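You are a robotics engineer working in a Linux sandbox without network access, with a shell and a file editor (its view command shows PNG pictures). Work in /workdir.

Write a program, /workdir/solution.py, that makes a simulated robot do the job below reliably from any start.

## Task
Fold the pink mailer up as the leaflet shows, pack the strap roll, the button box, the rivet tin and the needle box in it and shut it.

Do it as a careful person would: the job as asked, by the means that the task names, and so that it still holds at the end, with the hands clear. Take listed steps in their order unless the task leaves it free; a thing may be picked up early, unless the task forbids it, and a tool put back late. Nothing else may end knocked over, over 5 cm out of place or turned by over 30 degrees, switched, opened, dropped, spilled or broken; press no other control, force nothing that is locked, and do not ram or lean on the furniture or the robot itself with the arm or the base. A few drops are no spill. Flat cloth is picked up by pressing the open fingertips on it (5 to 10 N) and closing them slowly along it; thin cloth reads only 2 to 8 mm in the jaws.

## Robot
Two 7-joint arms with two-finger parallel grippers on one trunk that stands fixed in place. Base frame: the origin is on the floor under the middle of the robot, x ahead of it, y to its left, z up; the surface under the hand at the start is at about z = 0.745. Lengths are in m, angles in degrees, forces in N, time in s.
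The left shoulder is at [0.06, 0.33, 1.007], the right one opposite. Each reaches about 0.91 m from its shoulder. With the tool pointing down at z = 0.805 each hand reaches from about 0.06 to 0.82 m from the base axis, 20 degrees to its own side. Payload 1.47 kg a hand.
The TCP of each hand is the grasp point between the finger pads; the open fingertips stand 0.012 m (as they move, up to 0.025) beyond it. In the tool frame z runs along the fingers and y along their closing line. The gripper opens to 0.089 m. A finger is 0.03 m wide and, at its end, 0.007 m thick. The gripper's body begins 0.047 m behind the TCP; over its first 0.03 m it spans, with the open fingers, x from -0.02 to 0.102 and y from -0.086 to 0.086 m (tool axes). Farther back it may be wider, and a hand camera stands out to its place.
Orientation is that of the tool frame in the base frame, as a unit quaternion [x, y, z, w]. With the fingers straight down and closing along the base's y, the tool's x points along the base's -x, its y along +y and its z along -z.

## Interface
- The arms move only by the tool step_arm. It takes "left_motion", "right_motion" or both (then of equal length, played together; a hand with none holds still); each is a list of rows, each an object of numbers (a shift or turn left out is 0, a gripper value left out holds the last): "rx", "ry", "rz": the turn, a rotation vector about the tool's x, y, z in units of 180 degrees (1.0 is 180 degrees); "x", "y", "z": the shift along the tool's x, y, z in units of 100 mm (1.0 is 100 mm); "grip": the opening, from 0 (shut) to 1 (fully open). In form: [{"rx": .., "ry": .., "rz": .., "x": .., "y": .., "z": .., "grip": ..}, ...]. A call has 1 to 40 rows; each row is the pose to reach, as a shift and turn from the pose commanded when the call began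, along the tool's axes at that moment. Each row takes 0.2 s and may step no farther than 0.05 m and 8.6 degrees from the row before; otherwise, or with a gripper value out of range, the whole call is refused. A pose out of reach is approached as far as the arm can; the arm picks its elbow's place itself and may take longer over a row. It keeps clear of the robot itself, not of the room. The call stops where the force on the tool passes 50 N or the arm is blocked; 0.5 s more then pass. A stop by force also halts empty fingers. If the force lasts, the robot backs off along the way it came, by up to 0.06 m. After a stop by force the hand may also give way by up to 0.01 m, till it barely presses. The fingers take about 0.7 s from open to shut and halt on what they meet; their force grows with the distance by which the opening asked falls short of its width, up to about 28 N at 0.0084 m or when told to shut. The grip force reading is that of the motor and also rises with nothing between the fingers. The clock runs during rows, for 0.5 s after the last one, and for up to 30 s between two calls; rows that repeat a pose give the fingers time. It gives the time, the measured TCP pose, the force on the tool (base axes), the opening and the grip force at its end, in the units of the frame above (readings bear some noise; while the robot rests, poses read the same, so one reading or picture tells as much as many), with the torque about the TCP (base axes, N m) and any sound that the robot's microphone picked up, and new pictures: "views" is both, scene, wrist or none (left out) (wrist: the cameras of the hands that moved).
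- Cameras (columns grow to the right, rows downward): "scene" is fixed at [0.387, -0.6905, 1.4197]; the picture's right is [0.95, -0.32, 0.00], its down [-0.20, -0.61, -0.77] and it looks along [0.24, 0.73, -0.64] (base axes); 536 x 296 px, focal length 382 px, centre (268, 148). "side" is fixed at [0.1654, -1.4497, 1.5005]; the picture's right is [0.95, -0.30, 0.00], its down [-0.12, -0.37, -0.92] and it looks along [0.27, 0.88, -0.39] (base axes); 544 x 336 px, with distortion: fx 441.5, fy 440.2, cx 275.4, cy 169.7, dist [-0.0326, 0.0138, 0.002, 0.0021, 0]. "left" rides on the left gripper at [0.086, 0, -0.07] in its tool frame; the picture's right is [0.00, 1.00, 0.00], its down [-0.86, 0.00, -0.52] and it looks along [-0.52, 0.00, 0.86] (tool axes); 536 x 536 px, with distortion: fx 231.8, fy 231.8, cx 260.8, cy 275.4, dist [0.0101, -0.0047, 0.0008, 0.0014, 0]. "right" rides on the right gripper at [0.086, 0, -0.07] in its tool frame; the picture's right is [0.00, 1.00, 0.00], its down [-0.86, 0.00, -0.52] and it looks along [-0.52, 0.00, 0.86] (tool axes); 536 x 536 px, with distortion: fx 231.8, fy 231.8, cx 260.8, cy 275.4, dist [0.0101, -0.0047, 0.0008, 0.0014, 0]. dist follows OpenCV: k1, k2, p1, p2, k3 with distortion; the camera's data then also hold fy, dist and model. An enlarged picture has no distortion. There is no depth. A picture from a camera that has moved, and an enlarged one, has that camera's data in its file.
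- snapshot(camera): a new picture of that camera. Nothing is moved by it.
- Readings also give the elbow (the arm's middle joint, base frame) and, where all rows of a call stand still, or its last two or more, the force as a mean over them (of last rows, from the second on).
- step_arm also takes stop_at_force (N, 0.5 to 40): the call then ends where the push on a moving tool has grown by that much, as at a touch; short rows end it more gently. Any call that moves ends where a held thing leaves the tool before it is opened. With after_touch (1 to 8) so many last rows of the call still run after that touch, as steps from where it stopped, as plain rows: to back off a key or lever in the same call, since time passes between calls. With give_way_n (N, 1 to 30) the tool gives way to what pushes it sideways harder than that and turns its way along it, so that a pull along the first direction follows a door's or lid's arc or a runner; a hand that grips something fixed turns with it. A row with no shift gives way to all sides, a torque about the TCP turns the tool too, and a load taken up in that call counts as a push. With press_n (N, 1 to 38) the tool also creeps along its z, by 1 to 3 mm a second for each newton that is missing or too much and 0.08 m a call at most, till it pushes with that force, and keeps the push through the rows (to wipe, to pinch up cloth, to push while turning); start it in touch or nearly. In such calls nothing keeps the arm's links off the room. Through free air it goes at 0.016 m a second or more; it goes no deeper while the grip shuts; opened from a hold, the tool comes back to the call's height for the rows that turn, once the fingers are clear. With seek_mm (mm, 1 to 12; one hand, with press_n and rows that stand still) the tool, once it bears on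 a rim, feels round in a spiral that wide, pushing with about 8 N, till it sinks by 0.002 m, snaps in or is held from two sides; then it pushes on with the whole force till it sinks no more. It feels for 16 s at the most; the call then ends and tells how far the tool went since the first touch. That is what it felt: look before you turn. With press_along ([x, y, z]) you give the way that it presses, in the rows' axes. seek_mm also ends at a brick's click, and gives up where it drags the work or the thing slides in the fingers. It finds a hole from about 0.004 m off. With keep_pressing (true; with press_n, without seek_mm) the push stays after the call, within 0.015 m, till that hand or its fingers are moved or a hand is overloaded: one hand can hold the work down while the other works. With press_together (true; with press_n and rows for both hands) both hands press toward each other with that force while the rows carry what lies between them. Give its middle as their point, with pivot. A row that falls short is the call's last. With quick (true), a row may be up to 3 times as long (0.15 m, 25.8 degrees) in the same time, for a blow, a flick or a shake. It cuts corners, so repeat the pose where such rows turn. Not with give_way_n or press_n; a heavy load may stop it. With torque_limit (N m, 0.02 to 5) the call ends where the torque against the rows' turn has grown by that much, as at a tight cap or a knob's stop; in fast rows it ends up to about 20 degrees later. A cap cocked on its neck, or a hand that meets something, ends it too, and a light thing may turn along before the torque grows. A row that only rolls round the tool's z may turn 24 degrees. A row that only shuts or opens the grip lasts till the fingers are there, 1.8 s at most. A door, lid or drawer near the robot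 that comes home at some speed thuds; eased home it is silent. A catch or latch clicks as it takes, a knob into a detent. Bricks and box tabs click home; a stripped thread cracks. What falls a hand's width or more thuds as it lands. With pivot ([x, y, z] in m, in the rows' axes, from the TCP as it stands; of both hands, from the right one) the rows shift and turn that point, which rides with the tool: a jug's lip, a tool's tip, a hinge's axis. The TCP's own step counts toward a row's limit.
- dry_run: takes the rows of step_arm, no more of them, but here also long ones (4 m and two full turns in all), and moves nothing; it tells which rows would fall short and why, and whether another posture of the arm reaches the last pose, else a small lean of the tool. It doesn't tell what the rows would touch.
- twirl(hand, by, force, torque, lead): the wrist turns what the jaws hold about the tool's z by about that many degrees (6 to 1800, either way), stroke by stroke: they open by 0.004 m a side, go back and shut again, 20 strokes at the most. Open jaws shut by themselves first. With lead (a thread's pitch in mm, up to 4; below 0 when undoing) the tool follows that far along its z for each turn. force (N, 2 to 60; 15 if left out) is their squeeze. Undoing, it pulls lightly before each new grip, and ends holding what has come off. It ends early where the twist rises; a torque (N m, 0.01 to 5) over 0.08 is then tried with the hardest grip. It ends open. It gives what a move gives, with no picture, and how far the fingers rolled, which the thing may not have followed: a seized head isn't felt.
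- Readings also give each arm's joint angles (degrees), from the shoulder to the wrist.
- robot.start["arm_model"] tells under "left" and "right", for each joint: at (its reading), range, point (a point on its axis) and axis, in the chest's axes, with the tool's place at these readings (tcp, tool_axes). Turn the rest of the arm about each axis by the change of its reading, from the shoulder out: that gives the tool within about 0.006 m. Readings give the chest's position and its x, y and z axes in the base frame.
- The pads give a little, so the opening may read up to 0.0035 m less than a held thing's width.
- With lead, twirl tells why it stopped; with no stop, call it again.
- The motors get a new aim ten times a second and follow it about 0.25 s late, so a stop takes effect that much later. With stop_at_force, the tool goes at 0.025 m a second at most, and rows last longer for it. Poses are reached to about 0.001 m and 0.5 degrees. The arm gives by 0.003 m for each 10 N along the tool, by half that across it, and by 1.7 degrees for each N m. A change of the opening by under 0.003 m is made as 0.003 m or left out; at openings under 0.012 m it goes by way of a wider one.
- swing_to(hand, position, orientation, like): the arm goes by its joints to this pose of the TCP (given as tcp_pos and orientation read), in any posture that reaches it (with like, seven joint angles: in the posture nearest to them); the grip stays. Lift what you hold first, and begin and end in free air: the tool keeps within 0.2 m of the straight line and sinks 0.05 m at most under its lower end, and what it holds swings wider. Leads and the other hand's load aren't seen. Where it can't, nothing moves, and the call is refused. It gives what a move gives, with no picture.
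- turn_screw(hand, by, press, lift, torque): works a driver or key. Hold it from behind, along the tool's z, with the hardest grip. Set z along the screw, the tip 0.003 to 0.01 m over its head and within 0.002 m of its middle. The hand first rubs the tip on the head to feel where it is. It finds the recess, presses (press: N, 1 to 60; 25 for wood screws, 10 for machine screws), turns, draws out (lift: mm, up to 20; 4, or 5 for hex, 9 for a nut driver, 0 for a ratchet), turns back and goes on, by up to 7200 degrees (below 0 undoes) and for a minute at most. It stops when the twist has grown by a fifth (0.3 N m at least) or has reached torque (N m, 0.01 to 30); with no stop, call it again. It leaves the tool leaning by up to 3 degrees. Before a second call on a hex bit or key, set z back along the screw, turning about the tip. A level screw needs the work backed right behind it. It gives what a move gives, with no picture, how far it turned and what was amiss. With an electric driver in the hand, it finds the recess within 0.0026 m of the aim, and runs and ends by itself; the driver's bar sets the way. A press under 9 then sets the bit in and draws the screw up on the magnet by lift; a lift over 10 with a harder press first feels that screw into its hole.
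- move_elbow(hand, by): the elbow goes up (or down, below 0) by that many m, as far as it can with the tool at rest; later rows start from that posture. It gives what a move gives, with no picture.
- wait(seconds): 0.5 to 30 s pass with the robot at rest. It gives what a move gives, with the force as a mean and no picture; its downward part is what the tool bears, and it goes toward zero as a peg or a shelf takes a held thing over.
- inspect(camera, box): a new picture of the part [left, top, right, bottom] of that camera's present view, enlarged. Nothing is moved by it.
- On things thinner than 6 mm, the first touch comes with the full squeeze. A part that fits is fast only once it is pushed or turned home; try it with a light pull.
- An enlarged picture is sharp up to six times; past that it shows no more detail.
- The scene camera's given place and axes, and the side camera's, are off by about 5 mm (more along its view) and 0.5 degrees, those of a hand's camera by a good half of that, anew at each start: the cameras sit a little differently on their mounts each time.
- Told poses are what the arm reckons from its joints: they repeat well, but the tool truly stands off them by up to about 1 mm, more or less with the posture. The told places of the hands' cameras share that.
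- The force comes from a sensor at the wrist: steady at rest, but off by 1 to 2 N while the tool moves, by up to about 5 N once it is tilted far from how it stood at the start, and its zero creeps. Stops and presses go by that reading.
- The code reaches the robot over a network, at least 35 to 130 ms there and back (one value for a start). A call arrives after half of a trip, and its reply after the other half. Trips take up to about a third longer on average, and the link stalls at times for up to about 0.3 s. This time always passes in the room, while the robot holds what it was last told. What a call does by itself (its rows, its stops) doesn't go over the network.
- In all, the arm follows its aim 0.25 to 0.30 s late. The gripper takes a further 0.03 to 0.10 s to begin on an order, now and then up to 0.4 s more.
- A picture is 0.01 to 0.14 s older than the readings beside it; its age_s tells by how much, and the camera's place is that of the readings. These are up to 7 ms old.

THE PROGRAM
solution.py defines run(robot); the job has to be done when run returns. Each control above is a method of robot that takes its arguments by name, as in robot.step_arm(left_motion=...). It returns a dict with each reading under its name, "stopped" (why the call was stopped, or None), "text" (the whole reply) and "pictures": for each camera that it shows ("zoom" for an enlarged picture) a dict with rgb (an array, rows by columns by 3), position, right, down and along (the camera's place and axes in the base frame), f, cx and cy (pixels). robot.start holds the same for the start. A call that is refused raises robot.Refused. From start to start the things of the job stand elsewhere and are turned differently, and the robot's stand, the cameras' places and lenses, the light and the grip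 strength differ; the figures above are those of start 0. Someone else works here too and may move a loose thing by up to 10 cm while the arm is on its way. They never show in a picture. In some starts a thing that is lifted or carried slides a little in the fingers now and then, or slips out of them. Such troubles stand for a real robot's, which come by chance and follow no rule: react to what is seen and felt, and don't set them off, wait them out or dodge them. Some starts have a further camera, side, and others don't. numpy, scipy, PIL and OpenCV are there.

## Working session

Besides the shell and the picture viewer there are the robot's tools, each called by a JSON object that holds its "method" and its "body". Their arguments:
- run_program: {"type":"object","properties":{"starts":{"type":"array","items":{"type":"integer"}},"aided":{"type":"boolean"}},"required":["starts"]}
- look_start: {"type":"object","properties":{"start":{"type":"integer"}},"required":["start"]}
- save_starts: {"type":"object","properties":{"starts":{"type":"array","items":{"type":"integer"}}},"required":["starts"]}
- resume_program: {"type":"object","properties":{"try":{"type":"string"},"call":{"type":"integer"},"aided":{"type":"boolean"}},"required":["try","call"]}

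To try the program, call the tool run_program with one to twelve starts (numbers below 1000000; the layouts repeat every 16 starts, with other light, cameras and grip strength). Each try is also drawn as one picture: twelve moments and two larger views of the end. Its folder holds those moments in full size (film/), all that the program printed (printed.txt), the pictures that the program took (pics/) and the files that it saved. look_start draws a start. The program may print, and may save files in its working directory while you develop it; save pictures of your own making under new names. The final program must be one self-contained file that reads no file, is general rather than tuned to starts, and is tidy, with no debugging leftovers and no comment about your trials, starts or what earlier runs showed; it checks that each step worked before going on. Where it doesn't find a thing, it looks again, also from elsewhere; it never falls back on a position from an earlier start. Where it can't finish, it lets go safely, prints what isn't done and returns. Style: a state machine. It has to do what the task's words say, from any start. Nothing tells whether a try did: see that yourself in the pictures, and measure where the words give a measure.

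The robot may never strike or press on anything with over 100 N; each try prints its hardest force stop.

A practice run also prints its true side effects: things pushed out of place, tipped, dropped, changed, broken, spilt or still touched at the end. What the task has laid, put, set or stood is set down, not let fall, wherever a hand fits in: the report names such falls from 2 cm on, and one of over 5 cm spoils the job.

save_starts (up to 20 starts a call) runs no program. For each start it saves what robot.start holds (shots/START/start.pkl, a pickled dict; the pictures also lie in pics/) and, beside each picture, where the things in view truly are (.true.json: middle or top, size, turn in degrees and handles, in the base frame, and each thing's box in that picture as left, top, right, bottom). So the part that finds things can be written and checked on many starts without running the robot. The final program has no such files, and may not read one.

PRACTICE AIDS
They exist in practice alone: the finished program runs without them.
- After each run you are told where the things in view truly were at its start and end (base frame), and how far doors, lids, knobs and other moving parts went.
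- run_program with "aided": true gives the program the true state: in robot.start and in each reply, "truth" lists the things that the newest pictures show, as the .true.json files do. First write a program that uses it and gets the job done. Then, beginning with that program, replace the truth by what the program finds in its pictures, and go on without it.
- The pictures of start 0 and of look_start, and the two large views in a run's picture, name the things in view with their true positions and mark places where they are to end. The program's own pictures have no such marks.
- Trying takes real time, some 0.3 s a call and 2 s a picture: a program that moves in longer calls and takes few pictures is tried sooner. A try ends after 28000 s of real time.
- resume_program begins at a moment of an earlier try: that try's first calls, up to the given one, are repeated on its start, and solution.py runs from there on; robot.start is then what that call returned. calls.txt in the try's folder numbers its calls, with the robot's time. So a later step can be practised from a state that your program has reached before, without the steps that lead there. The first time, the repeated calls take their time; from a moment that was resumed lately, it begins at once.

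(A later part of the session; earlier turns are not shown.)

```bash
cd /workdir; sed -n 1,420p dev/job1.py
```

```text
# ---------------------------------------------------------------- hand poses
# All are written for the left hand; s is +1 for it and -1 for the right, e is -1 at the front wall and +1 at the back.

WALLS = {-1: "front", 1: "back"}


def leaning(lean=0, tilt=0, roll=0):
    """Fingers down, with the wrist leant outwards and tilted towards the robot, after a roll of the camera inwards."""
    return turn("y", -tilt) @ turn("x", -lean) @ turn("z", roll) @ DOWN


def floor_presser(box, s, z):
    return box.pose(s, [42, -9, z + 3.3], leaning(28, roll=180), 0)


def wall_lifter(box, s, wall, gap=0, rise=0):
    """The near pad of the open jaws against the front wall's edge."""
    v, lean, width = (np.interp(wall, [45, 88], ends) for ends in ([28, 45], [0, 25], [76, 30]))
    return box.pose(s, [-61.5 - 62.5 * cos(wall) - CARD / 2 * sin(wall) - gap, v, 62.5 * sin(wall) + rise], leaning(lean, 3.5, 90), width, 1)


def wall_grip(box, s, wall=88, width=0, reach=35):
    """Jaws from above on the front wall."""
    return box.pose(s, [-61.5 - reach * cos(wall), 45, CARD / 2 + reach * sin(wall)], leaning(25, 90 - wall, 90), width)


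def ear_grip(box, s, wall, ear, width=0, under=True):
    """Jaws slantwise on the corner of the back wall's ear; when open, the lower pad lies against it."""
    up_wall, off_wall = np.array([cos(wall), 0, sin(wall)]), np.array([-sin(wall), 0, cos(wall)])
    outward = np.array([0, 1.0, 0])
    along, normal = cos(ear) * outward + sin(ear) * off_wall, cos(ear) * off_wall - sin(ear) * outward
    z = -(cos(35) * along + sin(35) * up_wall)
    R = np.column_stack([np.cross(normal, z), normal, z])
    offset = max(width - CARD, 0) / 2 if under else 0
    return box.pose(s, np.array([61.5, 95, CARD / 2]) + 34 * (up_wall + along) + offset * normal, R, width)


def wall_fold(box, s, start, end):
    """Poses that swing the back wall by its ear, which is bent so that the hand stays clear of table and card."""
    return [ear_grip(box, s, a, np.interp(a, [0, 30, 90, 145], [50, 35, 10, -22])) for a in span(start, end, 6)]


def ear_pusher(box, s, e, wall, ear, gap=0):
    """Shut fingers, reaching in from the side under the lid's wing, against the outside of an ear."""
    R = turn("z", np.interp(ear, [40, 150], [0, 30 if e > 0 else 0])) @ leaning(58, 0, 180)
    normal, along = np.array([e * cos(ear), sin(ear), 0]), np.array([-e * sin(ear), cos(ear), 0])
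    off = np.abs(normal @ R[:, :2]) @ [15, 7] + CARD / 2 + gap
    hinge = np.array([e * (62.5 + 27 * cos(wall)), 95, 27])
    return box.pose(s, hinge + np.interp(ear, [0, 90, 168], [32, 36, 38 if e > 0 else 31]) * along + off * normal, R, 0)


def wing_pusher(box, s, wall, gap=0, v=112):
    """Shut fingers, reaching in from the side, against the back of the upright lid's wing."""
    return box.pose(s, [61.5 + 142 * cos(wall) + 17 + gap, v, 142 * sin(wall)], leaning(58, 0, 180), 0)


def side_chain(outer, top, inner, reach):
    """Place (v, z) on the outside of a side flap, that far along its inner wall."""
    way = lambda a: np.array([cos(a), sin(a)])
    return [98, CARD / 2] + 63 * way(outer) + 7 * way(outer + top) + reach * way(outer + top + inner) + CARD / 2 * way(outer + top + inner - 90)


def side_finger(box, s, v, z, lean, width):
    """The inner pad's end at (v, z), near the front wall; the higher it works, the more it tilts its camera off the lid."""
    tilt = np.interp(v, [140, 190], [12, 0])
    return box.pose(s, [-31, v, z + 15 * sin(tilt)], leaning(lean, tilt, 180), width, 1)


def side_scoop(box, s, edge, lean, depth, width=0):
    """The back of the inner finger under the side flap's edge, with its tip that much beyond it."""
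    v, z = edge - depth * np.array([sin(lean), cos(lean)]) + (7 + depth / 8) * np.array([cos(lean), -sin(lean)])
    return side_finger(box, s, v, z, lean, width)


def side_roller(box, s, outer, top, inner, reach, lean=20, width=52):
    """The inner fingertip on the outside of the inner wall: first its back corner touches, then its pad."""
    back = np.interp(outer + top + inner + lean, [165, 185], [7, 0])
    return side_finger(box, s, *side_chain(outer, top, inner, reach) + back * np.array([cos(lean), -sin(lean)]), lean, width)


def side_lifter(box, s, outer):
    """The scoop under the edge of a side flap that stands at this angle."""
    return side_scoop(box, s, side_chain(outer, 7, 7, 60), np.interp(outer, [20, 60], [35, 22]), 26, np.interp(outer, [25, 60], [0, 52]))


def side_rise(box, s, start):
    return [side_lifter(box, s, a) for a in span(start, 58, 5)] + [side_roller(box, s, a, 8, 8, 36) for a in (62, 66, 70, 74, 78, 82, 86, 90)]


def item_grip(item, spot, s, rise=0, width=None):
    """Jaws round an item that stands at this spot, with the fingertips just clear of the ground."""
    R = leaning(item.lean * s * np.sign(item.place[1]), item.tilt, item.roll)
    z = 2.5 + np.abs(R[2, :2]) @ [15, item.width / 2 + 7] + rise
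    return spot.pose(s, [0, 0, z], R, item.width if width is None else min(width, JAW))


def lid_chain(lid, tuck, along_lid, along_tuck=None):
    """Point on the outside of the lid, or of its tuck flap, and the outward normal there."""
    way = lambda a: np.array([-sin(a), 0, cos(a)])
    normal = way(lid - 90 if along_tuck is None else lid + tuck - 90)
    return [62.3, 0, 64.5] + along_lid * way(lid) + (along_tuck or 0) * way(lid + tuck) + CARD / 2 * normal, normal


def wing_folder(box, s, wing, gap=0):
    """Jaws from the side: the near fingertip sweeps the wing round while the far finger backs the upright lid."""
    R = leaning(70, 0, 90)
    way, normal = np.array([-sin(wing), cos(wing), 0]), np.array([cos(wing), sin(wing), 0])
    reach, give = np.interp(wing, [110, 155], [45, 35]), np.interp(wing, [0, 20, 105, 135], [0, 5, 5, 0])
    tip = [63.5, 87, 113] + reach * way + (np.abs(normal @ R[:, :2]) @ [15, 3.5] + CARD / 2 + gap - give) * normal + [3.5, 0, 0]
    return box.pose(s, tip, R, max(65 + np.interp(wing, [95, 125], [6, 0]) - tip[0], 14 if wing < 90 else 0), 1)


def tuck_grip(box, s, lid, tuck, width=0, v=58):
    """Level jaws from the side on the tuck flap, with the camera towards its crease."""
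    point, normal = lid_chain(lid, tuck, 120, 28)
    R = np.column_stack([np.cross(normal, [0, -1, 0]), normal, [0, -1, 0]])
    return box.pose(s, point - CARD / 2 * normal + [0, v, 0], R, width)


def box_backer(box, s, gap=0):
    """Shut fingers behind the middle of the back wall."""
    return box.pose(s, [74.5 + gap, 5, 40], leaning(35, -25, 180), 0)


def tuck_driver(box, s, lid, tuck, reach, tilt=0, width=80, gap=0):
    """Open jaws astride the lid's front crease, with the near fingertip on the outside of the tuck flap."""
    point, normal = lid_chain(lid, tuck, 120, reach)
    R = leaning(0, tilt, 90)
    return box.pose(s, point + gap * normal - np.interp(lid + tuck - tilt, [80, 100], [7, 0]) * R[:, 1], R, width, 1)


def lid_presser(box, s, lid, reach, tilt, width, gap=0):
    """The same jaws with the far fingertip on top of the lid."""
    point, normal = lid_chain(lid, 0, reach)
    return box.pose(s, point + gap * normal, leaning(0, tilt, 90), width, -1)


def roll_of(s, pose):
    """How far the camera is rolled inwards, within the range that the wrist can turn through."""
    return (np.degrees(np.arctan2(-s * pose.R[1, 0], -pose.R[0, 0])) + 60) % 360 - 60


def unwound(s, start, goal):
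    """Poses from one downward pose to another that roll the way the wrist can."""
    rolls = [roll_of(s, pose) for pose in (start, goal)]
    a, b = [Pose(pose.p, turn("z", -s * roll) @ pose.R, pose.width) for pose, roll in zip((start, goal), rolls)]
    steps = [(t, a.toward(b, t)) for t in span(0, 1, 1 / (1 + abs(rolls[1] - rolls[0]) // 60))]
    return [Pose(pose.p, turn("z", s * np.interp(t, [0, 1], rolls)) @ pose.R, pose.width) for t, pose in steps]


# ---------------------------------------------------------------- the job

class Job:
    """Each state is a method that returns the name of the next one, or raises Trouble."""

    def __init__(self, robot):
        self.robot, self.rig = robot, Rig(robot)
        self.model, self.tables = {}, {}
        self.loose = []             # creases whose angles are fitted at every look
        self.goal = None
        self.holder, self.held, self.worker = None, None, 1
        self.spots, self.packed = {}, []            # where the items were last seen, and which of them are in
        self.item, self.carrier = None, None

    @property
    def box(self):
        return Frame(self.model["x"], self.model["y"], self.model["yaw"])

    @property
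    def rest(self):
        """The angle at which the front wall stands by itself: a rolled side wall locks it."""
        return 88 if any(self.model.get(hand + " inner") == 90 for hand in HANDS.values()) else 80

    # ---- looking

    def view(self, s, reply=None, hide=()):
        hand = HANDS[s]
        picture = (reply or self.robot.snapshot(camera=hand))["pictures"][hand]
        self.last = picture  # dbg
        other = arm_balls(self.rig.measured(-s), 1000 * self.rig.read(-s, "elbow")) + list(hide)
        view = View(hand, picture, self.rig.measured(s), self.tables.get(hand), other).mount(self.model)
        self.tables[hand] = view.table
        return view

    def look(self, *sides):
        """Brings the model up to date; searches about if the mailer is not where it was."""
        things = [(self.box.point([*ITEMS[name].place, 12]), max(ITEMS[name].size) / 2 + 6) for name in self.packed]
        things += [(self.rig.aim[self.carrier].p - 25 * UP, 45)] if self.carrier else []
        views, place = [self.view(s, hide=things) for s in sides], ["x", "y", "yaw"]
        model = fit(views, fit(views, self.model, place, (8, 4)), place + self.loose, (6, 4, 3, 2, 1.5))
        if mismatch(views, model) > .1:
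            guesses = [{**self.model, "x": self.model["x"] + dx, "y": self.model["y"] + dy} for dx in (-70, 0, 70) for dy in (-70, 0, 70)]
            guesses = [fit(views, guess, place, (24, 24, 16, 16, 8, 8)) for guess in guesses]
            model = min(guesses + [model], key=lambda guess: mismatch(views, guess))
            model = fit(views, model, place + self.loose, (6, 4, 3, 2, 1.5))
        self.seen(views, model)  # dbg
        if mismatch(views, model) > .25:
            raise Trouble("the mailer does not look as it should")
        self.model = model
        return views

    def loosen(self, angles):
        self.model.update(angles)
        self.loose += [name for name in angles if name not in self.loose]

    def fix(self, angles):
        self.model.update(angles)
        self.loose = [name for name in self.loose if name not in angles]

    # ---- small skills

    def hover(self, s, u=-20, v=200, z=150, width=0, roll=20):
        return self.box.pose(s, [u, v, z], leaning(roll=roll), width)

    def lookout(self, s):
        return self.hover(s, -55, 175, 135, 40, 165)

    def aside(self, s):
        return self.box.pose(s, [-20, 215, 110], leaning(45, 0, 180), 0)

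    def spread(self, middle, v, z):
        """Both hands look down from either side of a place; a wrist that is wound up the wrong way swings round."""
        poses = {s: middle.pose(s, [0, v, z], leaning(roll=15), JAW) for s in HANDS}
        wound = [s for s in HANDS if self.rig.read(s, "joint angles")[6] > 60]
        for s in wound:
            self.rig.swing(s, poses[s].shifted([0, 100 * s, 50]))
        self.rig.travel({s: [pose] * 2 for s, pose in poses.items()})

    def press_floor(self, s):
        """One hand presses the floor down with shut fingers, and draws it towards the robot so that a push from there won't shift it."""
        rig, wanted = self.rig, self.box.R @ [5.5, 0, 27]
        if not rig.go(s, floor_presser(self.box, s, -4), step=3, stop_at_force=3):
            raise Trouble("the floor was not felt")
        for give in (.5, .4, .4, .4):
            missing = wanted - rig.force(s)
            if np.linalg.norm(missing) > 1.5:
                rig.go(s, rig.aim[s].shifted(-give * missing - .2 * missing[2] * self.box.R[:, 0]), step=3)

    def hold(self, s, lookout=None):
        """One hand pinches the front wall from above, while the other watches from its lookout."""
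        rig, lookout = self.rig, lookout or self.lookout(-s)
        if self.holder == s:
            rig.travel({-s: [lookout] * 2})
        else:
            self.release()
            above = wall_grip(self.box, s, 88, 40, 110)
            rig.travel({s: [self.hover(s, -70, 180, 140, 40, 90), above, above], -s: [lookout]})
            self.look(-s)
            wall = self.model["front"]
            rig.go(s, wall_grip(self.box, s, wall, 40, 85), wall_grip(self.box, s, wall, 40))
            self.pinch_front(s, wall)
        self.look(-s)

    def pinch_front(self, s, wall):
        rig = self.rig
        rig.go(s, *[wall_grip(self.box, s, wall, width) for width in (22, 12, 0, 0)])
        if not 1.5 < rig.measured(s).width < 5.5:
            raise Trouble("the front wall is not between the pads")
        self.holder, self.held = s, self.box
        self.model["front"] = 88
        rig.go(s, wall_grip(self.held, s))

    def release(self):
        s, self.holder = self.holder, None
        if s:
            self.rig.go(s, *[wall_grip(self.held, s, self.rest, width) for width in (0, 34, 34)], wall_grip(self.held, s, self.rest, 34, 110))
            self.model["front"] = self.rest

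    # ---- states

    def survey(self):
        views = [self.view(s, self.robot.start if self.rig.reply is self.robot.start else None) for s in HANDS]
        found = find_blank(views)
        if not found:
            self.spread(Frame(460, 0, 0), 160, 300)
            raise Trouble("the flat mailer is not in sight")
        self.model = fit(views, found, ["x", "y", "yaw"], (8, 4, 4))
        self.spread(Frame(self.model["x"] + 25, self.model["y"], 0), 150, 200)
        near = self.look(*HANDS)
        views += near
        self.model = calibrate(views if mismatch(views, self.model) < .06 else near, self.model)
        self.seen(near, self.model)  # dbg
        views = [view.mount(self.model) for view in views]
        self.spots = {name: find_item(views, item)[0] for name, item in ITEMS.items()}
        edge = find_table_edge(views)
        self.goal = work_place(self.model, edge, find_tray_rims(views, edge))
        print("   goal", self.goal.origin, edge)  # dbg
        self.worker = 1 if self.goal.origin[1] > 45 else -1
        return "front_wall"

    def front_wall(self):
        """Raises the front wall while the other hand holds the floor down, and takes it in the jaws."""
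        rig, s = self.rig, -self.worker
        rig.travel({-s: [self.hover(-s, 45, 170, 170, 0, a) for a in (60, 120)] + [floor_presser(self.box, -s, 110)] * 2,
                    s: [self.hover(s, -100, 110, 130, 76, 70)]})
        self.loosen({"front": self.model.get("front", 0)})
        self.look(s)
        rig.move({s: [wall_lifter(self.box, s, 0, 8, rise) for rise in (70, 30, 6)], -s: [floor_presser(self.box, -s, z) for z in (80, 40, 9)]})
        idle = rig.force(s)[2]
        for depth in (2, 3.5, 5):
            rig.go(s, *[wall_lifter(self.box, s, 0, 8, -depth)] * 2, step=3)
            if rig.force(s)[2] - idle > 1.5:
                break
        level = rig.measured(s).p[2] - wall_lifter(self.box, s, 0).p[2]
        self.say("level %.1f" % level)  # dbg
        if level > 1.6:
            raise Trouble("the finger did not reach the table beside the front wall")
        rig.go(s, wall_lifter(self.box, s, 0, 8, level))
        self.press_floor(-s)
        for _ in range(4):
            self.lift_edge(s, level)
            self.look(s)
            if self.model["front"] > 14:
                break
            rig.go(s, *[wall_lifter(self.box, s, 0, 8, rise) for rise in (30, 6, level)])
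        else:
            raise Trouble("the front wall keeps slipping off the finger")
        box, wall = self.box, self.model["front"]
        depth = lambda a: np.interp(a, [wall, wall + 15, 88], [min(16, 62.5 * sin(wall) - 3), 16, 26])
        rig.go(s, wall_lifter(box, s, wall, 9, 25), wall_lifter(box, s, wall, 9, -depth(wall)), wall_lifter(box, s, wall, 0, -depth(wall)),
               *[wall_lifter(box, s, a, 0, -depth(a)) for a in span(wall, 88, 6)])
        self.pinch_front(s, 88)
        rig.go(-s, rig.aim[-s].shifted(12 * UP), rig.aim[-s].shifted(90 * UP - 60 * s * box.R[:, 1]))
        self.look(-s)
        return "place"

    def lift_edge(self, s, level):
        """Presses a pad on the cut edge of the front wall and carries that edge up by friction, so that the crease begins to set."""
        rig, box, wall = self.rig, self.box, 0
        inward, sideways = box.R[:, 0], box.R[:, 1]
        rig.press(s, inward, 11.5, [wall_lifter(box, s, 0, gap, level) for gap in (4, *[2] * 8)])
        self.say("edge " + str(((rig.aim[s].p - wall_lifter(box, s, 0).p) @ box.R).round(1)) + str((rig.force(s) @ box.R).round(1)))  # dbg
        if -rig.force(s) @ inward < 5:
            raise Trouble("the front wall's edge was not felt")
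        for angles in ([1, 3, 5, 7.5, 10], [12.5, 15, 17.5, 20, 23, 26], [30, 34, 38, 42, 46, 50]):
            if np.linalg.norm(rig.force(s)) > 3:
                drift = .5 * (rig.force(s) @ sideways) * sideways
                offset = rig.aim[s].p + drift - wall_lifter(box, s, wall).p
                middle, wall = (wall + angles[-1]) / 2, angles[-1]
                rig.press(s, cos(middle) * inward - sin(middle) * UP, 11.5, [wall_lifter(box, s, a).shifted(offset) for a in angles])
        rig.go(s, rig.aim[s].shifted(-45 * inward), self.hover(s, -100, 70, 110, 76, 90))
        self.model["front"] = 15

    def place(self):
        """Draws the blank by its front wall to where it is to be folded, and bends that wall far past upright."""
        rig, s = self.rig, -self.worker
        self.hold(s, self.hover(-s, 40, 200, 150, 0, 170))
        rig.move({s: [wall_grip(self.goal, s)], -s: [self.goal.pose(-s, [40, 230, 150], leaning(roll=170), 40)]}, step=20, swing=5)
        self.held = self.goal
        self.model.update(x=self.goal.origin[0], y=self.goal.origin[1], yaw=self.goal.yaw)
        rig.go(s, *[wall_grip(self.held, s, a) for a in span(88, 134, 6)], slack=12)
        self.say("over " + str(rig.read(s, "joint angles")))  # dbg
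        rig.wait(4)
        rig.go(s, *[wall_grip(self.held, s, a) for a in span(134, 88, 8)])
        return "back_wall"

    def back_wall(self):
        """Takes a back ear in the jaws and folds the wall far past upright by it."""
        rig, s = self.rig, self.worker
        self.hold(-s, self.hover(s, 40, 170, 120, 40, 160))
        box, outward = self.box, self.box.R @ [0, s, 0]
        fork = ear_grip(box, s, 0, 50, 56)
        rig.move({s: [fork.shifted(55 * outward + 40 * UP), fork.shifted(52 * outward - 11 * UP)], -s: [wall_grip(self.held, -s, 55).shifted(38 * UP)]})
        rig.go(s, fork.shifted(14 * outward - 11 * UP), step=12)
        rig.move({s: [fork.shifted(5 * outward - 3 * UP), fork], -s: [wall_grip(self.held, -s, 64).shifted(18 * UP), wall_grip(self.held, -s)]}, step=8, swing=5)
        rig.go(s, *[ear_grip(box, s, 0, 50, width) for width in (43, 30, 20, 13, 0, 0)])
        if not 1.5 < rig.measured(s).width < 5.5:
            raise Trouble("the ear is not between the pads")
        rig.go(s, *wall_fold(box, s, 0, 60))
        self.release()
        rig.travel({-s: [self.hover(-s, -60, 260, 150, 40, 90), self.hover(-s, -55, 270, 150, 40, 165)]})
        rig.go(s, *wall_fold(box, s, 60, 149), slack=12)
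        self.say("over " + str(rig.read(s, "joint angles")))  # dbg
        rig.wait(25)
        upright = [ear_grip(box, s, a, np.interp(a, [88, 116, 145], [0, -2, -22])) for a in span(149, 92, 7)]
        rig.go(s, *upright, ear_grip(box, s, 92, 0, 30, under=False))
        rig.go(s, rig.aim[s].shifted(-70 * rig.aim[s].R[:, 2]))
        self.loosen({"back": 88, **{f"{hand} {wall} ear": 0 for hand in HANDS.values() for wall in WALLS.values()}})
        rig.travel({s: [rig.aim[s].shifted(50 * outward + 10 * UP), self.hover(s, -55, 250, 150, 40, 165), self.lookout(s)], -s: [self.lookout(-s)]})
        self.look(*HANDS)
        if self.model["back"] < 60:
            raise Trouble("the back wall is not up")
        return "ears"

    def turn_ear(self, s, e):
        box, rig, wall = self.box, self.rig, self.model[WALLS[e]]
        name = f"{HANDS[s]} {WALLS[e]} ear"
        begin = min(self.model[name], 70)
        outward, ready = box.R @ [0, s, 0], ear_pusher(box, s, e, wall, begin, 14)
        aside = ready.shifted(48 * outward + 25 * UP)
        rig.travel({s: [aside]})
        rig.go(s, ready, *[ear_pusher(box, s, e, wall, a) for a in span(begin, 168, 14)])
        rig.wait(1)
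        rig.go(s, *[ear_pusher(box, s, e, wall, a) for a in span(168, 90, 20)], ear_pusher(box, s, e, wall, 90, 70).shifted(25 * UP))
        self.model[name] = 90

    def ears(self):
        for s in (self.worker, -self.worker):
            self.hold(-s)
            self.rig.travel({s: [self.aside(s)]})
            for e in (1, -1):
                self.turn_ear(s, e)
            self.rig.travel({s: [self.aside(s), self.lookout(s)]})
            self.look(s, -s)
            if min(self.model[f"{HANDS[s]} {wall} ear"] for wall in WALLS.values()) < 70:
                raise Trouble("an ear is not turned in")
        return "sides"

    def right_back_wall(self, s):
        """Turning the ears in leaves the back wall leaning out; a light push on the lid stands it up again."""
        box, wall = self.box, min(self.model["back"], 72) - 2
        self.rig.travel({s: [side_scoop(box, s, [225, 110], 35, 0), wing_pusher(box, s, wall, 16, 190)]})
        self.rig.go(s, wing_pusher(box, s, wall, 16), *[wing_pusher(box, s, a) for a in (*span(wall, 101, 4), 101, 101, 97, 93, 89, 85)],
                    wing_pusher(box, s, 85, 6, 190))
        self.say("righted",1)  # dbg
        self.model["back"] = 86

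    def raise_side(self, s):
```

```bash
cd /workdir; sed -n 420,660p dev/job1.py
```

```text
    def raise_side(self, s):
        """The holder tips the box up so that a finger gets under the side flap and stands it up."""
        rig, box = self.rig, self.box
        edge, hoisted = np.array([228, 36]), wall_grip(self.held, -s).shifted(47 * UP)
        rig.move({s: [side_scoop(box, s, edge + [8, 50], 35, 0), side_scoop(box, s, edge + [22, -22], 35, 0)], -s: [hoisted]})
        rig.go(s, side_scoop(box, s, edge, 35, 28), step=12)
        rise = side_rise(box, s, 8)
        rig.move({s: rise + rise[-1:] * 4 + rise[:2:-2] + [side_lifter(box, s, 20)], -s: [hoisted.shifted(-47 * t * UP) for t in span(0, 1, .2)]})
        self.loosen({HANDS[s] + " outer": 48})

    def roll_side(self, s):
        """Rolls the flap over the ears: the upper crease is bent first, by a push close to it."""
        rig, box = self.rig, self.box
        rig.travel({s: [side_scoop(box, s, [225, 110], 35, 0), side_lifter(box, s, 20)]})
        rig.go(s, *side_rise(box, s, 20))
        bends = ((16, 12, 34), (28, 12, 28), (42, 12, 22), (56, 12, 18), (70, 14, 18), (84, 16, 18), (100, 18, 18), (104, 22, 18),
                 (96, 34, 24, 18, 52), (92, 44, 32, 14, 46), (90, 54, 40, 8, 40), (90, 64, 47, 2, 32))
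        rig.go(s, *[side_roller(box, s, 90, *bend) for bend in bends], step=8)
        self.say("rolled")  # dbg
        self.seat_tabs(s)
        rig.go(s, self.lookout(s))
        self.fix({f"{HANDS[s]} {name}": 90 for name in ("outer", "top", "inner", "front ear", "back ear")})

    def seat_tabs(self, s):
        """Squeezes the double wall low down and drags its inner side to the floor, then presses on its top, till the tabs click."""
        rig, box = self.rig, self.box
        clicks = rig.heard.count("click")
        presser = lambda z: box.pose(s, [-31, 94.5, z + 3], leaning(0, 12, 180), 0)
        for _ in range(5):
            rig.go(s, *[side_finger(box, s, 99.5 - width, 15, 0, width) for width in (26, 22, 18, 14)], *[side_finger(box, s, 94.5, 15, 0, 0)] * 3)
            self.say("squeezed w %.1f" % rig.measured(s).width)  # dbg
            if rig.measured(s).width > 13:
                rig.go(s, *[side_finger(box, s, 75, z, 0, 28) for z in (8, 8, 15)])
                continue
            rig.go(s, side_finger(box, s, 94.5, 5, 0, 0), step=1.5)
            self.say("dragged")  # dbg
            rig.go(s, side_finger(box, s, 78, 14, 0, 34), side_finger(box, s, 78, 85, 0, 34), presser(85), presser(85), presser(70), presser(65), presser(62))
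            rig.press(s, -UP, 27, [presser(62)] * 8)
            self.say("pressed")  # dbg
            if rig.heard.count("click") > clicks:
                rig.go(s, presser(100))
                return
            rig.go(s, presser(85), *[side_finger(box, s, 60, z, 0, 46) for z in (85, 85, 25)])
        raise Trouble("the tabs of a side wall do not click in")

    def sides(self):
        for s in (-self.worker, self.worker):
            if self.model.get(HANDS[s] + " inner") != 90:
                self.hold(-s)
                self.raise_side(s)
                if self.model.get(HANDS[-s] + " inner") != 90:
                    self.right_back_wall(s)
                self.roll_side(s)
                self.look(s, -s)
        self.release()
        return "pack"

    def fly(self, s, *poses):
        """A brisk move through downward poses."""
        self.rig.travel({s: [step for a, b in zip((self.rig.aim[s], *poses), poses) for step in unwound(s, a, b)]})

    def gate(self, s, pose):
        """This pose, moved to the free space beside the box through which a hand passes between box and tray."""
        return Pose(self.box.point([-50, 235, 135], s), pose.R, pose.width)

    def park(self, s):
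        """Brings a hand to its lookout, round the lid."""
        if np.linalg.norm(self.rig.aim[s].p - self.lookout(s).p) > 15:
            self.fly(s, self.gate(s, self.rig.aim[s]), self.gate(s, self.lookout(s)), self.lookout(s))

    def search(self, name):
        """Looks for an item from high over both sides of the table."""
        for u, v in ((60, 300), (-40, 260), (160, 330)):
            for s in HANDS:
                self.fly(s, self.gate(s, self.rig.aim[s]), self.hover(s, u, v, 200, JAW, 45))
            spot, _ = find_item([self.view(s) for s in HANDS], ITEMS[name])
            if spot:
                return spot
        raise Trouble(f"the {name} is not in sight")

    def pack(self):
        waiting = [name for name in ITEMS if name not in self.packed]
        self.item = waiting[0] if waiting else None
        return "fetch" if waiting else "check_contents"

    def fetch(self):
        """Comes down on an item, looking again on the way, and lifts it."""
        rig, name, item = self.rig, self.item, ITEMS[self.item]
        spot = self.spots.pop(name, None) or self.search(name)
        s, wide = 1 if self.box.local(spot.origin)[1] > 0 else -1, item.width + 20
        self.park(-s)
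        route = [self.gate(s, rig.aim[s])] if self.box.local(rig.aim[s].p, s)[1] < 230 else []
        for rise in (120, 55, 55, 55):
            yaw = s * 40 if item.round else s * ((s * spot.yaw + item.roll - 20) % 180 + 20 - item.roll)
            aimed = Frame(*spot.origin[:2], yaw, TRAY)
            self.fly(s, *route, item_grip(item, aimed, s, rise, wide))
            spot, error = find_item([self.view(s)], item)
            self.say("item %s %s e %.1f" % (name, spot and (spot.origin.round(1), round(spot.yaw)), error) + str([t["centre"] for t in rig.reply.get("truth", []) if t["name"] == name]))  # dbg
            if not spot:
                raise Trouble(f"the {name} is no longer where it was")
            route = []
            if np.linalg.norm(spot.origin - aimed.origin) > 25:
                route = [rig.aim[s].shifted((120 - rise) * UP)]
            elif rise < 120 and error < 3:
                break
        spot = Frame(*spot.origin[:2], yaw if item.round else yaw + (spot.yaw - yaw + 90) % 180 - 90, TRAY)
        rig.go(s, item_grip(item, spot, s, 24, wide))
        if rig.go(s, item_grip(item, spot, s, 0, wide), step=5, stop_at_force=5) and rig.aim[s].p[2] > item_grip(item, spot, s, 5, wide).p[2]:
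            raise Trouble(f"a finger came down on something beside the {name}")
        shut = [Pose(pose.p, pose.R, 0) for pose in (item_grip(item, spot, s, rise) for rise in (0, 105))]
        rig.go(s, *[item_grip(item, spot, s, 0, item.width + gap) for gap in (13, 7, 2)], shut[0], shut[0])
        self.carrier = s
        self.check_grip()
        rig.go(s, shut[1])
        self.check_grip()
        return "stow"

    def check_grip(self):
        self.say("grip %.1f" % self.rig.measured(self.carrier).width)  # dbg
        if not -7 < self.rig.measured(self.carrier).width - ITEMS[self.item].width < 4:
            raise Trouble(f"the {self.item} is not in the jaws")

    def stow(self):
        """Carries the item round the lid and sets it down on the floor by touch."""
        rig, s, item = self.rig, self.carrier, ITEMS[self.item]

        def over(rise, back=0, width=None):
            spot = Frame(*self.box.point([item.place[0] - back, item.place[1], 0])[:2], self.box.yaw, TABLE + CARD)
            pose = item_grip(item, spot, s, rise, width)
            return pose if width else Pose(pose.p, pose.R, 0)
        back = max(item.place[0] - 12, 0)
        self.fly(s, self.gate(s, over(0)))
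        self.check_grip()
        self.look(-s)
        rig.go(s, over(100, back + 10), over(70, back), over(42, back), over(26))
        self.check_grip()
        touched = rig.go(s, over(-4), step=4, stop_at_force=3)
        rise = max(rig.measured(s).p[2] - over(0).p[2], 0)
        self.say("set down %s %.1f" % (touched, rig.measured(s).p[2] - over(0).p[2]))  # dbg
        self.check_grip()
        free = item.width + 8
        rig.go(s, over(rise), *[over(rise, 0, width) for width in (item.width, item.width + 4, free, free)], over(30, 0, free), over(110, back + 10, free))
        self.carrier = None
        self.packed.append(self.item)
        self.fly(s, self.gate(s, rig.aim[s]))
        return "pack"

    def check_contents(self):
        s = self.worker
        for hand in HANDS:
            self.park(hand)
        self.fly(s, self.hover(s, -40, 150, 140, 0, 90), self.hover(s, -15, 60, 140, 0, 90))
        view = self.view(s)
        for name, item in ITEMS.items():
            spot, error = find_item([view], item, TABLE + CARD)
            self.say("in box %s %s %.1f" % (name, spot and self.box.local(spot.origin).round(1), error) + str([self.box.local(1000 * np.array(t["centre"])).round() for t in self.rig.reply.get("truth", []) if t["name"] == name]))  # dbg
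        self.fly(s, self.hover(s, -40, 150, 140, 0, 90), self.lookout(s))
        self.look(*HANDS)
        return "wings"

    def wings(self):
        """Folds each wing of the lid almost flat on to it, so that it stays square."""
        rig = self.rig
        for s in (self.worker, -self.worker):
            name = HANDS[s] + " wing"
            self.hold(-s)
            box = self.box
            ready = wing_folder(box, s, 0, 14)
            clear = ready.shifted(box.R @ [0, 60 * s, 10])
            rig.travel({s: [self.hover(s, -20, 215, 140, 14, 100), clear]})
            rig.move({s: [ready, *[wing_folder(box, s, a) for a in span(0, 40, 10)]], -s: [wall_grip(self.held, -s).shifted(-2 * UP)]})
            self.view(-s); self.say("wing 40")  # dbg
            rig.go(s, *[wing_folder(box, s, a) for a in span(40, 90, 10)])
            self.view(-s)  # dbg
            self.say("wing 90")  # dbg
            rig.go(s, *[wing_folder(box, s, a) for a in span(90, 168, 8)])
            rig.wait(3)
            self.say("wing over w %.1f" % rig.measured(s).width)  # dbg
            rig.go(s, *[wing_folder(box, s, a, 6) for a in span(168, 90, 13)], wing_folder(box, s, 90, 70))
            self.fix({name: 93})
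            rig.travel({s: [self.hover(s, -20, 215, 140, 40, 100), self.lookout(s)]})
            self.look(s, -s)
        return "tuck"

    def tuck(self):
        """Pinches the tuck flap from the side and rolls it forwards, which creases both it and the lid."""
        rig, s = self.rig, self.worker
        self.release()
        rig.travel({-s: [self.lookout(-s)]})
        self.look(s, -s)
        box, lid = self.box, self.model.get("lid", 0)
        rig.travel({s: [self.hover(s, -20, 215, 170, 40, 220), tuck_grip(box, s, lid, 0, 40, 150)]})
        rig.go(s, tuck_grip(box, s, lid, 0, 40), *[tuck_grip(box, s, lid, 0, width) for width in (22, 12, 0, 0)])
        self.say("pinched w %.1f" % rig.measured(s).width)  # dbg
        for a, b in ((0, .33), (.33, .66), (.66, 1)):
            rig.go(s, *[tuck_grip(box, s, lid + (55 - lid) * t, 85 * t) for t in span(a, b, .05)])
            self.say("rolled %.2f" % b)  # dbg
        rig.wait(3)
        rig.go(s, *[tuck_grip(box, s, 55 - 23 * t, 85 - 37 * t) for t in span(0, 1, .125)], tuck_grip(box, s, 32, 48, 24), tuck_grip(box, s, 32, 48, 24),
               tuck_grip(box, s, 32, 48, 24, 150))
        self.loosen({"lid": 32, "tuck": 48})
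        rig.travel({s: [self.hover(s, -20, 215, 170, 40, 180), self.lookout(s)]})
        self.look(s, -s)
        return "shut"

    def shut(self):
        """One hand backs the box while the other bends the tuck flap in behind the front wall and presses the lid down."""
        rig, s, box = self.rig, self.worker, self.box
        lid, tuck = self.model["lid"], self.model["tuck"]
        above = tuck_driver(box, s, lid, tuck, 32, gap=35)
        rig.travel({-s: [self.hover(-s, 60, 200, 130, 0, 180), box_backer(box, -s, 25).shifted(box.R @ [0, -50 * s, 50])], s: [self.hover(s, -40, 175, 215, 80, 120), above]})
        box = Frame(*box.point([-3, 0, 0])[:2], box.yaw)
        rig.move({-s: [box_backer(box, -s, gap) for gap in (16, 9, 4, 0)], s: [tuck_driver(box, s, lid, tuck, 31, gap=gap) for gap in (25, 15, 8, 2)]})
        self.mark("drive")  # dbg
        for step in ((40, 52, 31), (48, 56, 31), (53, 70, 31), (55, 88, 31), (57, 109, 31, 3, 74), (63, 111, 31, 10, 62), (70, 107, 31, 20, 50)):
            rig.go(s, tuck_driver(box, s, *step, gap=-3), step=4)
            self.view(-s)  # dbg
            self.say("drive %s" % (step,))  # dbg
        for step in ((75, 80, 20, 54), (80, 85, 16, 58), (86, 88, 13, 58), (95, 90, 13, 58)):
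            rig.go(s, lid_presser(box, s, *step), step=3)
            self.robot.snapshot(camera="scene")  # dbg
            self.say("press %s" % (step,))  # dbg
        rig.wait(15)
        self.say("held")  # dbg
        rig.move({s: [lid_presser(box, s, 90, 90, 13, 58, gap) for gap in (5, 15, 80)], -s: [box_backer(box, -s, 25).shifted(box.R @ [0, -50 * s, 50])]})
        self.model.update(lid=88, tuck=90)
        rig.travel({hand: [self.lookout(hand)] for hand in HANDS})
        self.view(s); self.say("free")  # dbg
        rig.wait(20)
        self.view(s); self.say("later")  # dbg
        self.look(*HANDS)
        return "done"
```

```bash
cd /workdir; cat dev/fake.py; cat dev/fall.sh; cat dev/spy.py; cat dev/lg.sh; cat dev/res.py; cat dev/clear.py; cat dev/mont.py; ls runs | tail -12; ls runs/056*; nproc; free -g
```

```text
# offline kinematic run of the job: python3 dev/fake.py [start...] ; env V=1 verbose, X= goal x
import sys,os,pickle,json,glob; sys.path.insert(0,'/workdir/dev')
from kin import K,gap,np,Rot
import cv2
src=''.join(open(f).read() for f in ['/workdir/dev/rig.py']+sorted(glob.glob('/workdir/dev/see*.py'))+sorted(glob.glob('/workdir/dev/job?.py')))
G={}; exec(compile('\n'.join(l for l in src.split('\n') if not l.rstrip().endswith('# dbg')),'sol','exec'),G)
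WALL=[.777,.647,.689,.58,.662,.698,.532,.641,.614,.668,.675,.594,.727,.608,.749,.661]
def jac(k,q):
    t,r,P,A=k.fk(q); return t,r,P,np.vstack([np.cross(A,t-P).T,A.T])
def follow(k,q,p,R,n=3):
    for share in [1/i for i in range(n,0,-1)]+[1]:
        t,r,P,J=jac(k,q); e=share*np.r_[p-t,cv2.Rodrigues(R@r.T)[0].ravel()]; W=np.ones(7)
        for _ in range(3):
            Jw=J*W; dq=W*(Jw.T@np.linalg.solve(Jw@Jw.T+1e-4*np.eye(6),e)); over=((q+dq<k.lim[:,0])|(q+dq>k.lim[:,1]))&(W>0)
            if not over.any(): break
            W[over]=0
        q=np.clip(q+dq,*k.lim.T)
    t,r,P,A=k.fk(q); return q,max(1000*np.linalg.norm(p-t),np.degrees(np.linalg.norm(cv2.Rodrigues(R@r.T)[0])))
class Fake:
    Refused=Exception
    def __init__(s,i):
        st=pickle.load(open(f'/workdir/shots/{i}/start.pkl','rb')); s.q={h:np.radians(st[h+'_joint angles']) for h in K}
        s.cmd={h:K[h].fk(s.q[h])[:2] for h in K}; s.w={h:.0888 for h in K}; s.t=0; s.log=[]; s.tag=''
        s.start={**s.reply(),'arm_model':st['arm_model'],'chest position':st['chest position']}
    def reply(s,stopped=None):
        r=dict(stopped=stopped,text='',time=s.t)
        for h in K:
            p,R=s.cmd[h]; r.update({h+'_tcp_pos':p,h+'_orientation':Rot.from_matrix(R).as_quat(),h+'_width':max(s.w[h],.003),h+'_contact_force':np.zeros(3),h+'_joint angles':np.degrees(s.q[h]),h+'_elbow':K[h].fk(s.q[h])[2][3]})
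        return r
    def note(s,h,err,jump):
        q=np.degrees(s.q[h]); f=sys._getframe(); names=[]
        while f: names.append(f.f_code.co_name+':%d'%f.f_lineno) if f.f_code.co_filename=='sol' else 0; f=f.f_back
        names=[n for n in names if n.split(':')[0] not in('call','move','go','travel','press','safe_rows','raise_elbow')]
        s.log.append(dict(h=h,q=q,err=err,jump=jump,ey=K[h].fk(s.q[h])[2][2:4,1].max(),ez=K[h].fk(s.q[h])[2][2:6,2].min(),gap=gap(s.q['left'],s.q['right'])[0],where='<'.join(names[:2]),lim=np.degrees(np.minimum(s.q[h]-K[h].lim[:,0],K[h].lim[:,1]-s.q[h])).min()))
    def step_arm(s,left_motion=None,right_motion=None,stop_at_force=None,quick=False,**kw):
        rows={h:m for h,m in(('left',left_motion),('right',right_motion)) if m}; base=dict(s.cmd); n=len(next(iter(rows.values()))); assert 0<n<=40
        for i in range(n):
            for h,m in rows.items():
                r=m[i]; p0,R0=base[h]; p=p0+R0@np.array([r['x'],r['y'],r['z']])*.1; R=R0@Rot.from_rotvec(np.pi*np.array([r['rx'],r['ry'],r['rz']])).as_matrix()
                assert np.linalg.norm(p-s.cmd[h][0])<.05*(3 if quick else 1) and np.degrees(Rot.from_matrix(R.T@s.cmd[h][1]).magnitude())<8.6*(3 if quick else 1)
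                q0=s.q[h]; s.q[h],err=follow(K[h],q0,p,R)
                if err>1: s.q[h],err=follow(K[h],q0,p,R,16)
                pass; s.cmd[h]=(p,R); s.w[h]=r['grip']*.0888; s.note(h,err,np.degrees(abs(s.q[h]-q0).max()))
        s.t+=.2*n+.6
        return s.reply('as much as was asked' if stop_at_force else None)
    def swing_to(s,hand,position,orientation,like):
        s.cmd[hand]=(np.array(position),Rot.from_quat(orientation).as_matrix()); s.q[hand],_=follow(K[hand],np.radians(like),*s.cmd[hand],20); s.t+=4; return s.reply()
    def wait(s,seconds): s.t+=seconds; return s.reply()
    def move_elbow(s,hand,by):
        k=K[hand]; z0=k.fk(s.q[hand])[2][3,2]
        for _ in range(200):
            t,r,P,J=jac(k,s.q[hand]); n=np.linalg.svd(J)[2][-1]; best=None
            for d in(.03,-.03):
                q,err=follow(k,np.clip(s.q[hand]+d*n,*k.lim.T),*s.cmd[hand],1); z=k.fk(q)[2][3,2]
                if err<.5 and (z-P[3,2])*np.sign(by)>2e-5 and abs(z-z0)<abs(by): best=q
            if best is None: break
            s.q[hand]=best
        s.t+=1.3; s.elbows=getattr(s,'elbows',0)+1; s.note(hand,0,0); return s.reply()
BLANK=[(556,65),(422,30),(436,52),(449,-65),(556,-31),(588,14),(579,-148),(524,-24),(445,-45),(522,32),(395,12),(476,-126),(487,47),(485,-81),(564,84),(553,30)]
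def _it(i):
    T={}
    for f in glob.glob(f'/workdir/shots/{i}/pics/*.true.json'):
        t=json.load(open(f)); T.update({x['name']:x for x in (t if isinstance(t,list) else t['things'])})
    return {n:(1000*T[n]['centre'][0],1000*T[n]['centre'][1],T[n]['yaw']+90) for n in G['ITEMS']}
ITEMPOS=[_it(i) for i in range(16)]
def run(i,until='done'):
    rob=Fake(i); job=G['Job'](rob); Frame=G['Frame']
    T=json.load(open(f'/workdir/shots/{i}/pics/000_scene.true.json')); T={t['name']:t for t in (T if isinstance(T,list) else T['things'])}; job.T=T
    yaw=(T['pink mailer']['yaw']+90+90)%180-90; job.model=dict(x=BLANK[i][0],y=BLANK[i][1],yaw=yaw)
    def look(*a):
        if job.model.get('front')==15: job.model['front']=23
        if job.model.get('back')==83: pass
        return []
    job.look=look; job.rig.force=lambda s: job.box.R@([5.5,0,27] if s==job.worker else [-11,0,0])
    job.view=lambda *a,**k:None; job.check_grip=lambda:None; job.rig.heard=type('H',(),dict(count=lambda s,x,c=iter(range(9999)):next(c),__add__=lambda s,o:s))()
    IT=ITEMPOS[i]; job.spots={n:Frame(*IT[n],750) for n in IT}; G['find_item']=lambda v,item,z=0:([Frame(*IT[n],750) for n in IT if G['ITEMS'][n] is item][0],1)
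    exec(open('/workdir/dev/fakehooks.py').read(),dict(G,job=job,rob=rob,T=T))
    job.spread(Frame(BLANK[i][0]+25,BLANK[i][1],0),150,200)
    job.goal=Frame(float(os.environ.get('X',465 if BLANK[i][0]<440 else 495)),BLANK[i][1]*.88,0); job.worker=1 if BLANK[i][1]*.88>45 else -1
    if 'W' in os.environ: job.worker=int(os.environ['W'])
    state='front_wall'
    while state not in(until,'done') and hasattr(job,state): state=getattr(job,state)()
    return rob
if __name__=='__main__':
    for i in map(int,sys.argv[1:]):
        rob=run(i,os.environ.get('U','done')); L=rob.log; bad={}
        for e in L:
            for name,flag,val in(('wall',e['h']=='left' and e['ey']>WALL[i]-.09,1000*(e['ey']+.06-WALL[i])),('err',e['err']>2,e['err']),('lim',e['lim']<3,-e['lim']),('gap',e['gap']<.005,-1000*e['gap']),('jump',e['jump']>32,e['jump']),('low',e['ez']<.85,850-1000*e['ez'])):
                key=(e['where'],e['h'][0],name)
                if flag and (key not in bad or val>bad[key][0]): bad[key]=(val,e['q'].round().astype(int).tolist())
        print(i,'t=%.0f'%rob.t,'elbows',getattr(rob,'elbows',0),'maxy %.3f'%max(e['ey'] for e in L if e['h']=='left'),{n:sum(k[2]==n for k in bad) for n in('wall','err','lim','gap','jump','low')})
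        if os.environ.get('V'):
            for k,v in bad.items():
                if k[2] in os.environ['V'] or os.environ['V']=='1': print('    ',*k,'%.0f'%v[0],v[1])
#!/bin/bash
export OMP_NUM_THREADS=1 OPENBLAS_NUM_THREADS=1; cd /workdir
python3 dev/fake.py 0 1 2 3 4 5 6 7 > /tmp/fa.txt 2>&1 & python3 dev/fake.py 8 9 10 11 12 13 14 15 > /tmp/fb.txt 2>&1; wait; cat /tmp/fa.txt /tmp/fb.txt | sed "s/'//g"
import sys; sys.path.insert(0,'/workdir/dev')
from fake import *
def load(run):
    f=open(glob.glob(f'/workdir/runs/{run}*')[0]+'/spy.pkl','rb'); out=[]
    while True:
        try: out.append(pickle.load(f))
        except EOFError: return out
def targets(h,q0,rows):
    p0,R0=K[h].fk(q0)[:2]
    return [(p0+R0@np.array([r['x'],r['y'],r['z']])*.1,R0@Rot.from_rotvec(np.pi*np.array([r['rx'],r['ry'],r['rz']])).as_matrix()) for r in rows]
def swivel(h,q):
    P=K[h].fk(q)[2]; a=P[4]-P[0]; a/=np.linalg.norm(a); e=P[3]-P[0]; side=np.cross([0,0,1],a); side/=np.linalg.norm(side); up=np.cross(a,side)
    return np.degrees(np.arctan2(e@side,e@up))*(1 if h=='left' else -1)
if __name__=='__main__':
  for c in load(sys.argv[1]):
    for i,h in enumerate(K):
        q0,q1=np.radians(c['q0'][i]),np.radians(c['q'][i]); rows=c['k'].get(h+'_motion')
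        if c['name']=='step_arm' and rows:
            q=q0
            for p,R in targets(h,q0,rows): q,_=follow(K[h],q,p,R,4)
            if abs(swivel(h,q1)-swivel(h,q0))>4 or abs(swivel(h,q)-swivel(h,q0))>4:
                print('%.0f %s %-12s n=%2d sw %4.0f -> %4.0f (minnorm %4.0f) ey %.0f'%(c['t'],h[0],c['where'][0],len(rows),swivel(h,q0),swivel(h,q1),swivel(h,q),1000*abs(K[h].fk(q1)[2][2:4,1]).max()),np.degrees(q1).round().astype(int).tolist())
        elif c['k'].get('hand')==h: print('%.0f %s %-12s ELBOW sw %4.0f -> %4.0f'%(c['t'],h[0],c['where'][0],swivel(h,q0),swivel(h,q1)))
#!/bin/bash
cat /workdir/runs/$1*/log.txt | sed -E 's/\b(lbe|lfe|rbe|rfe|li|lo|lt|ri|ro|rt)=[0-9-]+ //g; s/np.float64//g; s/array//g' | cut -c1-${2:-200}
# res.py RUN MARK [STATE] [UNTIL] : builds solution.py to resume from a dumped state; prints the call number
import sys,subprocess,glob
run=glob.glob('/workdir/runs/%s*'%sys.argv[1])[0]; mark=sys.argv[2]
state=sys.argv[3] if len(sys.argv)>3 else mark; until=sys.argv[4] if len(sys.argv)>4 else 'done'
d=open(f'{run}/state_{mark}.txt').read(); t=eval(d)['time']
calls=[l.split() for l in open(run+'/calls.txt') if l.strip() and l.split()[0].isdigit()]
n=[int(c[0]) for c in calls if float(c[1])<=t+.06 and c[3] not in('snapshot','inspect')][-1]
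subprocess.run(['/workdir/dev/mk.sh',f'drive(robot,{state!r},{until!r},{d})'])
print(run.split('/')[-1],'call',n)
import sys; sys.path.insert(0,'/workdir/dev'); sys.path.insert(0,'/tmp')
from fake import *
globals().update({k:v for k,v in G.items() if not k.startswith('__')})
from scipy.spatial import cKDTree
def grid(*r,st=4): return np.stack(np.meshgrid(*[np.linspace(a,b,max(2,int(abs(b-a)/st)+1)) for a,b in r]),-1).reshape(-1,len(r))
def tube(a,b,z0,z1,p=2.):
    g=grid((0,360),(z0,z1),st=5); c,s=cos(g[:,0]),sin(g[:,0]); k=(abs(c)**p+abs(s)**p)**(-1/p); return np.column_stack([a*c*k,b*s*k,g[:,1]])
def hand(w):
    t=tip_length(w); P={}
    g=grid((-15,15),(0,1),(0,44),st=3.7); f=np.column_stack([g[:,0],w/2+g[:,1]*(7+g[:,2]/8),t-g[:,2]]); P['f+']=f; P['f-']=f*[1,-1,1]
    g=grid((-12,12),(0,1),(0,1),st=.12); g=g[np.isin(g[:,0],np.unique(g[:,0])[::33])]
    top=min(w/2+50,86); d=t+47
    k=np.column_stack([g[:,0],(w/2+g[:,1]*14)*(1-g[:,2])+g[:,2]*(10+g[:,1]*(top-10)),t-44-g[:,2]*26]); k2=np.column_stack([g[:,0],top+(50-top)*g[:,2],t-70-g[:,2]*20])
    k=np.vstack([k,k2]); P['knuckle']=np.vstack([k,k*[1,-1,1]])
    P['body']=np.vstack([tube(20,50,-47,-60,3),tube(30,55,-60,-75,3),tube(37,55,-75,-130,3)])
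    P['black']=grid((-58,-37),(-20,20),(-117,-80))
    P['cam']=np.vstack([grid((73,105),(-17,17),(-96,-62),st=5),np.linspace([80,0,-90],[37,0,-120],12)])
    P['wrist']=tube(45,45,-130,-260)
    return P
def card(model):
    out={}
    for name,(R,sh) in placements(model).items():
        o=np.array(PANELS[name][3],np.float32); g=grid(*zip(o.min(0),o.max(0)),st=3)
        g=g[[cv2.pointPolygonTest(o,tuple(map(float,p)),False)>=0 for p in g]]; out[name]=lifted(g,1.5)@R.T+sh
    return out
_c={}
def near(pose,model,only=None,skip=(),limit=8):
    key=tuple(sorted(model.items()))
    if key not in _c: _c[key]={n:cKDTree(p) for n,p in card(model).items()}
    res=[]
    for part,pts in hand(pose.width).items():
        W=pose.p+pts@pose.R.T
        if W[:,2].min()-TABLE<(3 if part[0]=='f' else 25): res.append('%s/table %.0f'%(part,W[:,2].min()-TABLE))
        for n,tree in _c[key].items():
            if (only and not any(o in n for o in only)) or any(s in part+'/'+n for s in skip): continue
            d=tree.query(W,distance_upper_bound=limit+2)[0].min()-1.5
            if d<limit: res.append('%s/%s %.0f'%(part,n,d))
    return res
def hands(a,b,limit=12):
    res=[]
    for n,p in hand(a.width).items():
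        t=cKDTree(a.p+p@a.R.T)
        for m,q in hand(b.width).items():
            d=t.query(b.p+q@b.R.T,distance_upper_bound=limit)[0].min()
            if d<limit: res.append('%s|%s %.0f'%(n,m,d))
    return res
k=K['left']
def natural(pose,sw=0):
    p=pose.p/1000; w=p-.24*pose.R[:,2]; az=np.degrees(np.arctan2(w[1]-.33,w[0]-.06)); best=None
    for j5,j7 in((0,-120),(0,0),(70,-120),(-70,0),(70,120)):
        q=np.radians([-az,10,sw,125,j5,45,j7])
        for it in range(40):
            t,r,P,J=jac(k,q); e=np.r_[p-t,.3*cv2.Rodrigues(pose.R@r.T)[0].ravel()]; J[3:]*=.3; J[:,2]=0
            dq=J.T@np.linalg.solve(J@J.T+1e-5*np.eye(6),e); q=q+dq*min(1,.3/abs(dq).max())
            if np.linalg.norm(e)<1e-4: break
        d=(np.degrees(q)+180)%360-180
        if np.linalg.norm(e)<1e-3 and abs(d[0])<100 and 0<d[3]<180 and (best is None or abs(d[4])<abs(best[4])): best=d
        if best is not None and best[5]>0: break
    return best
def joints(f,places=((465,-130),(465,75),(500,0))):
    return ' | '.join('-' if d is None else '%d %d %d %d'%tuple(d[3:]) for d in [natural(f(Frame(x,y,0))) for x,y in places])
B=Frame(480,0,0); M=dict(x=480,y=0,yaw=0)
import sys,cv2,numpy as np
# mont.py cols width [r] files...
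a=sys.argv[1:]; c=int(a[0]); w=int(a[1]); a=a[2:]
rot=a[0]=='r'
if rot:a=a[1:]
ims=[]
for f in a:
    i=cv2.imread(f)
    if rot:i=i[::-1,::-1].copy()
    i=cv2.resize(i,(w,int(i.shape[0]*w/i.shape[1])),interpolation=cv2.INTER_CUBIC if w>i.shape[1] else cv2.INTER_AREA)
    cv2.putText(i,f.split('/')[-1][:-4],(3,14),0,.5,(0,255,255),1); ims.append(i)
rows=[]
for k in range(0,len(ims),c):
    r=ims[k:k+c]; h=max(i.shape[0] for i in r)
    o=np.zeros((h,w*c,3),np.uint8)
    for j,i in enumerate(r):o[:i.shape[0],j*w:(j+1)*w]=i
    rows.append(o)
cv2.imwrite('/tmp/m.png',np.vstack(rows))
052_start14
052_start5
052_start6
053_start0
053_start10
053_start3
053_start5
053_start6
053_start9
054_start0
055_start0
056_start0
calls.txt
film
film.png
fit01_left.jpg
fit02_left.jpg
fit03_left.jpg
fit03_right.jpg
fit04_right.jpg
fit05_right.jpg
fit06_left.jpg
fit06_right.jpg
fit07_left.jpg
fit07_right.jpg
fit08_left.jpg
fit08_right.jpg
fit09_left.jpg
fit09_right.jpg
log.txt
pics
printed.txt
solution.py
spy.pkl
state_done.txt
state_drive.txt
state_shut.txt
state_tuck.txt
state_wings.txt
2
               total        used        free      shared  buff/cache   available
Mem:               3           0           3           0           0           3
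Swap:              0           0           0
```

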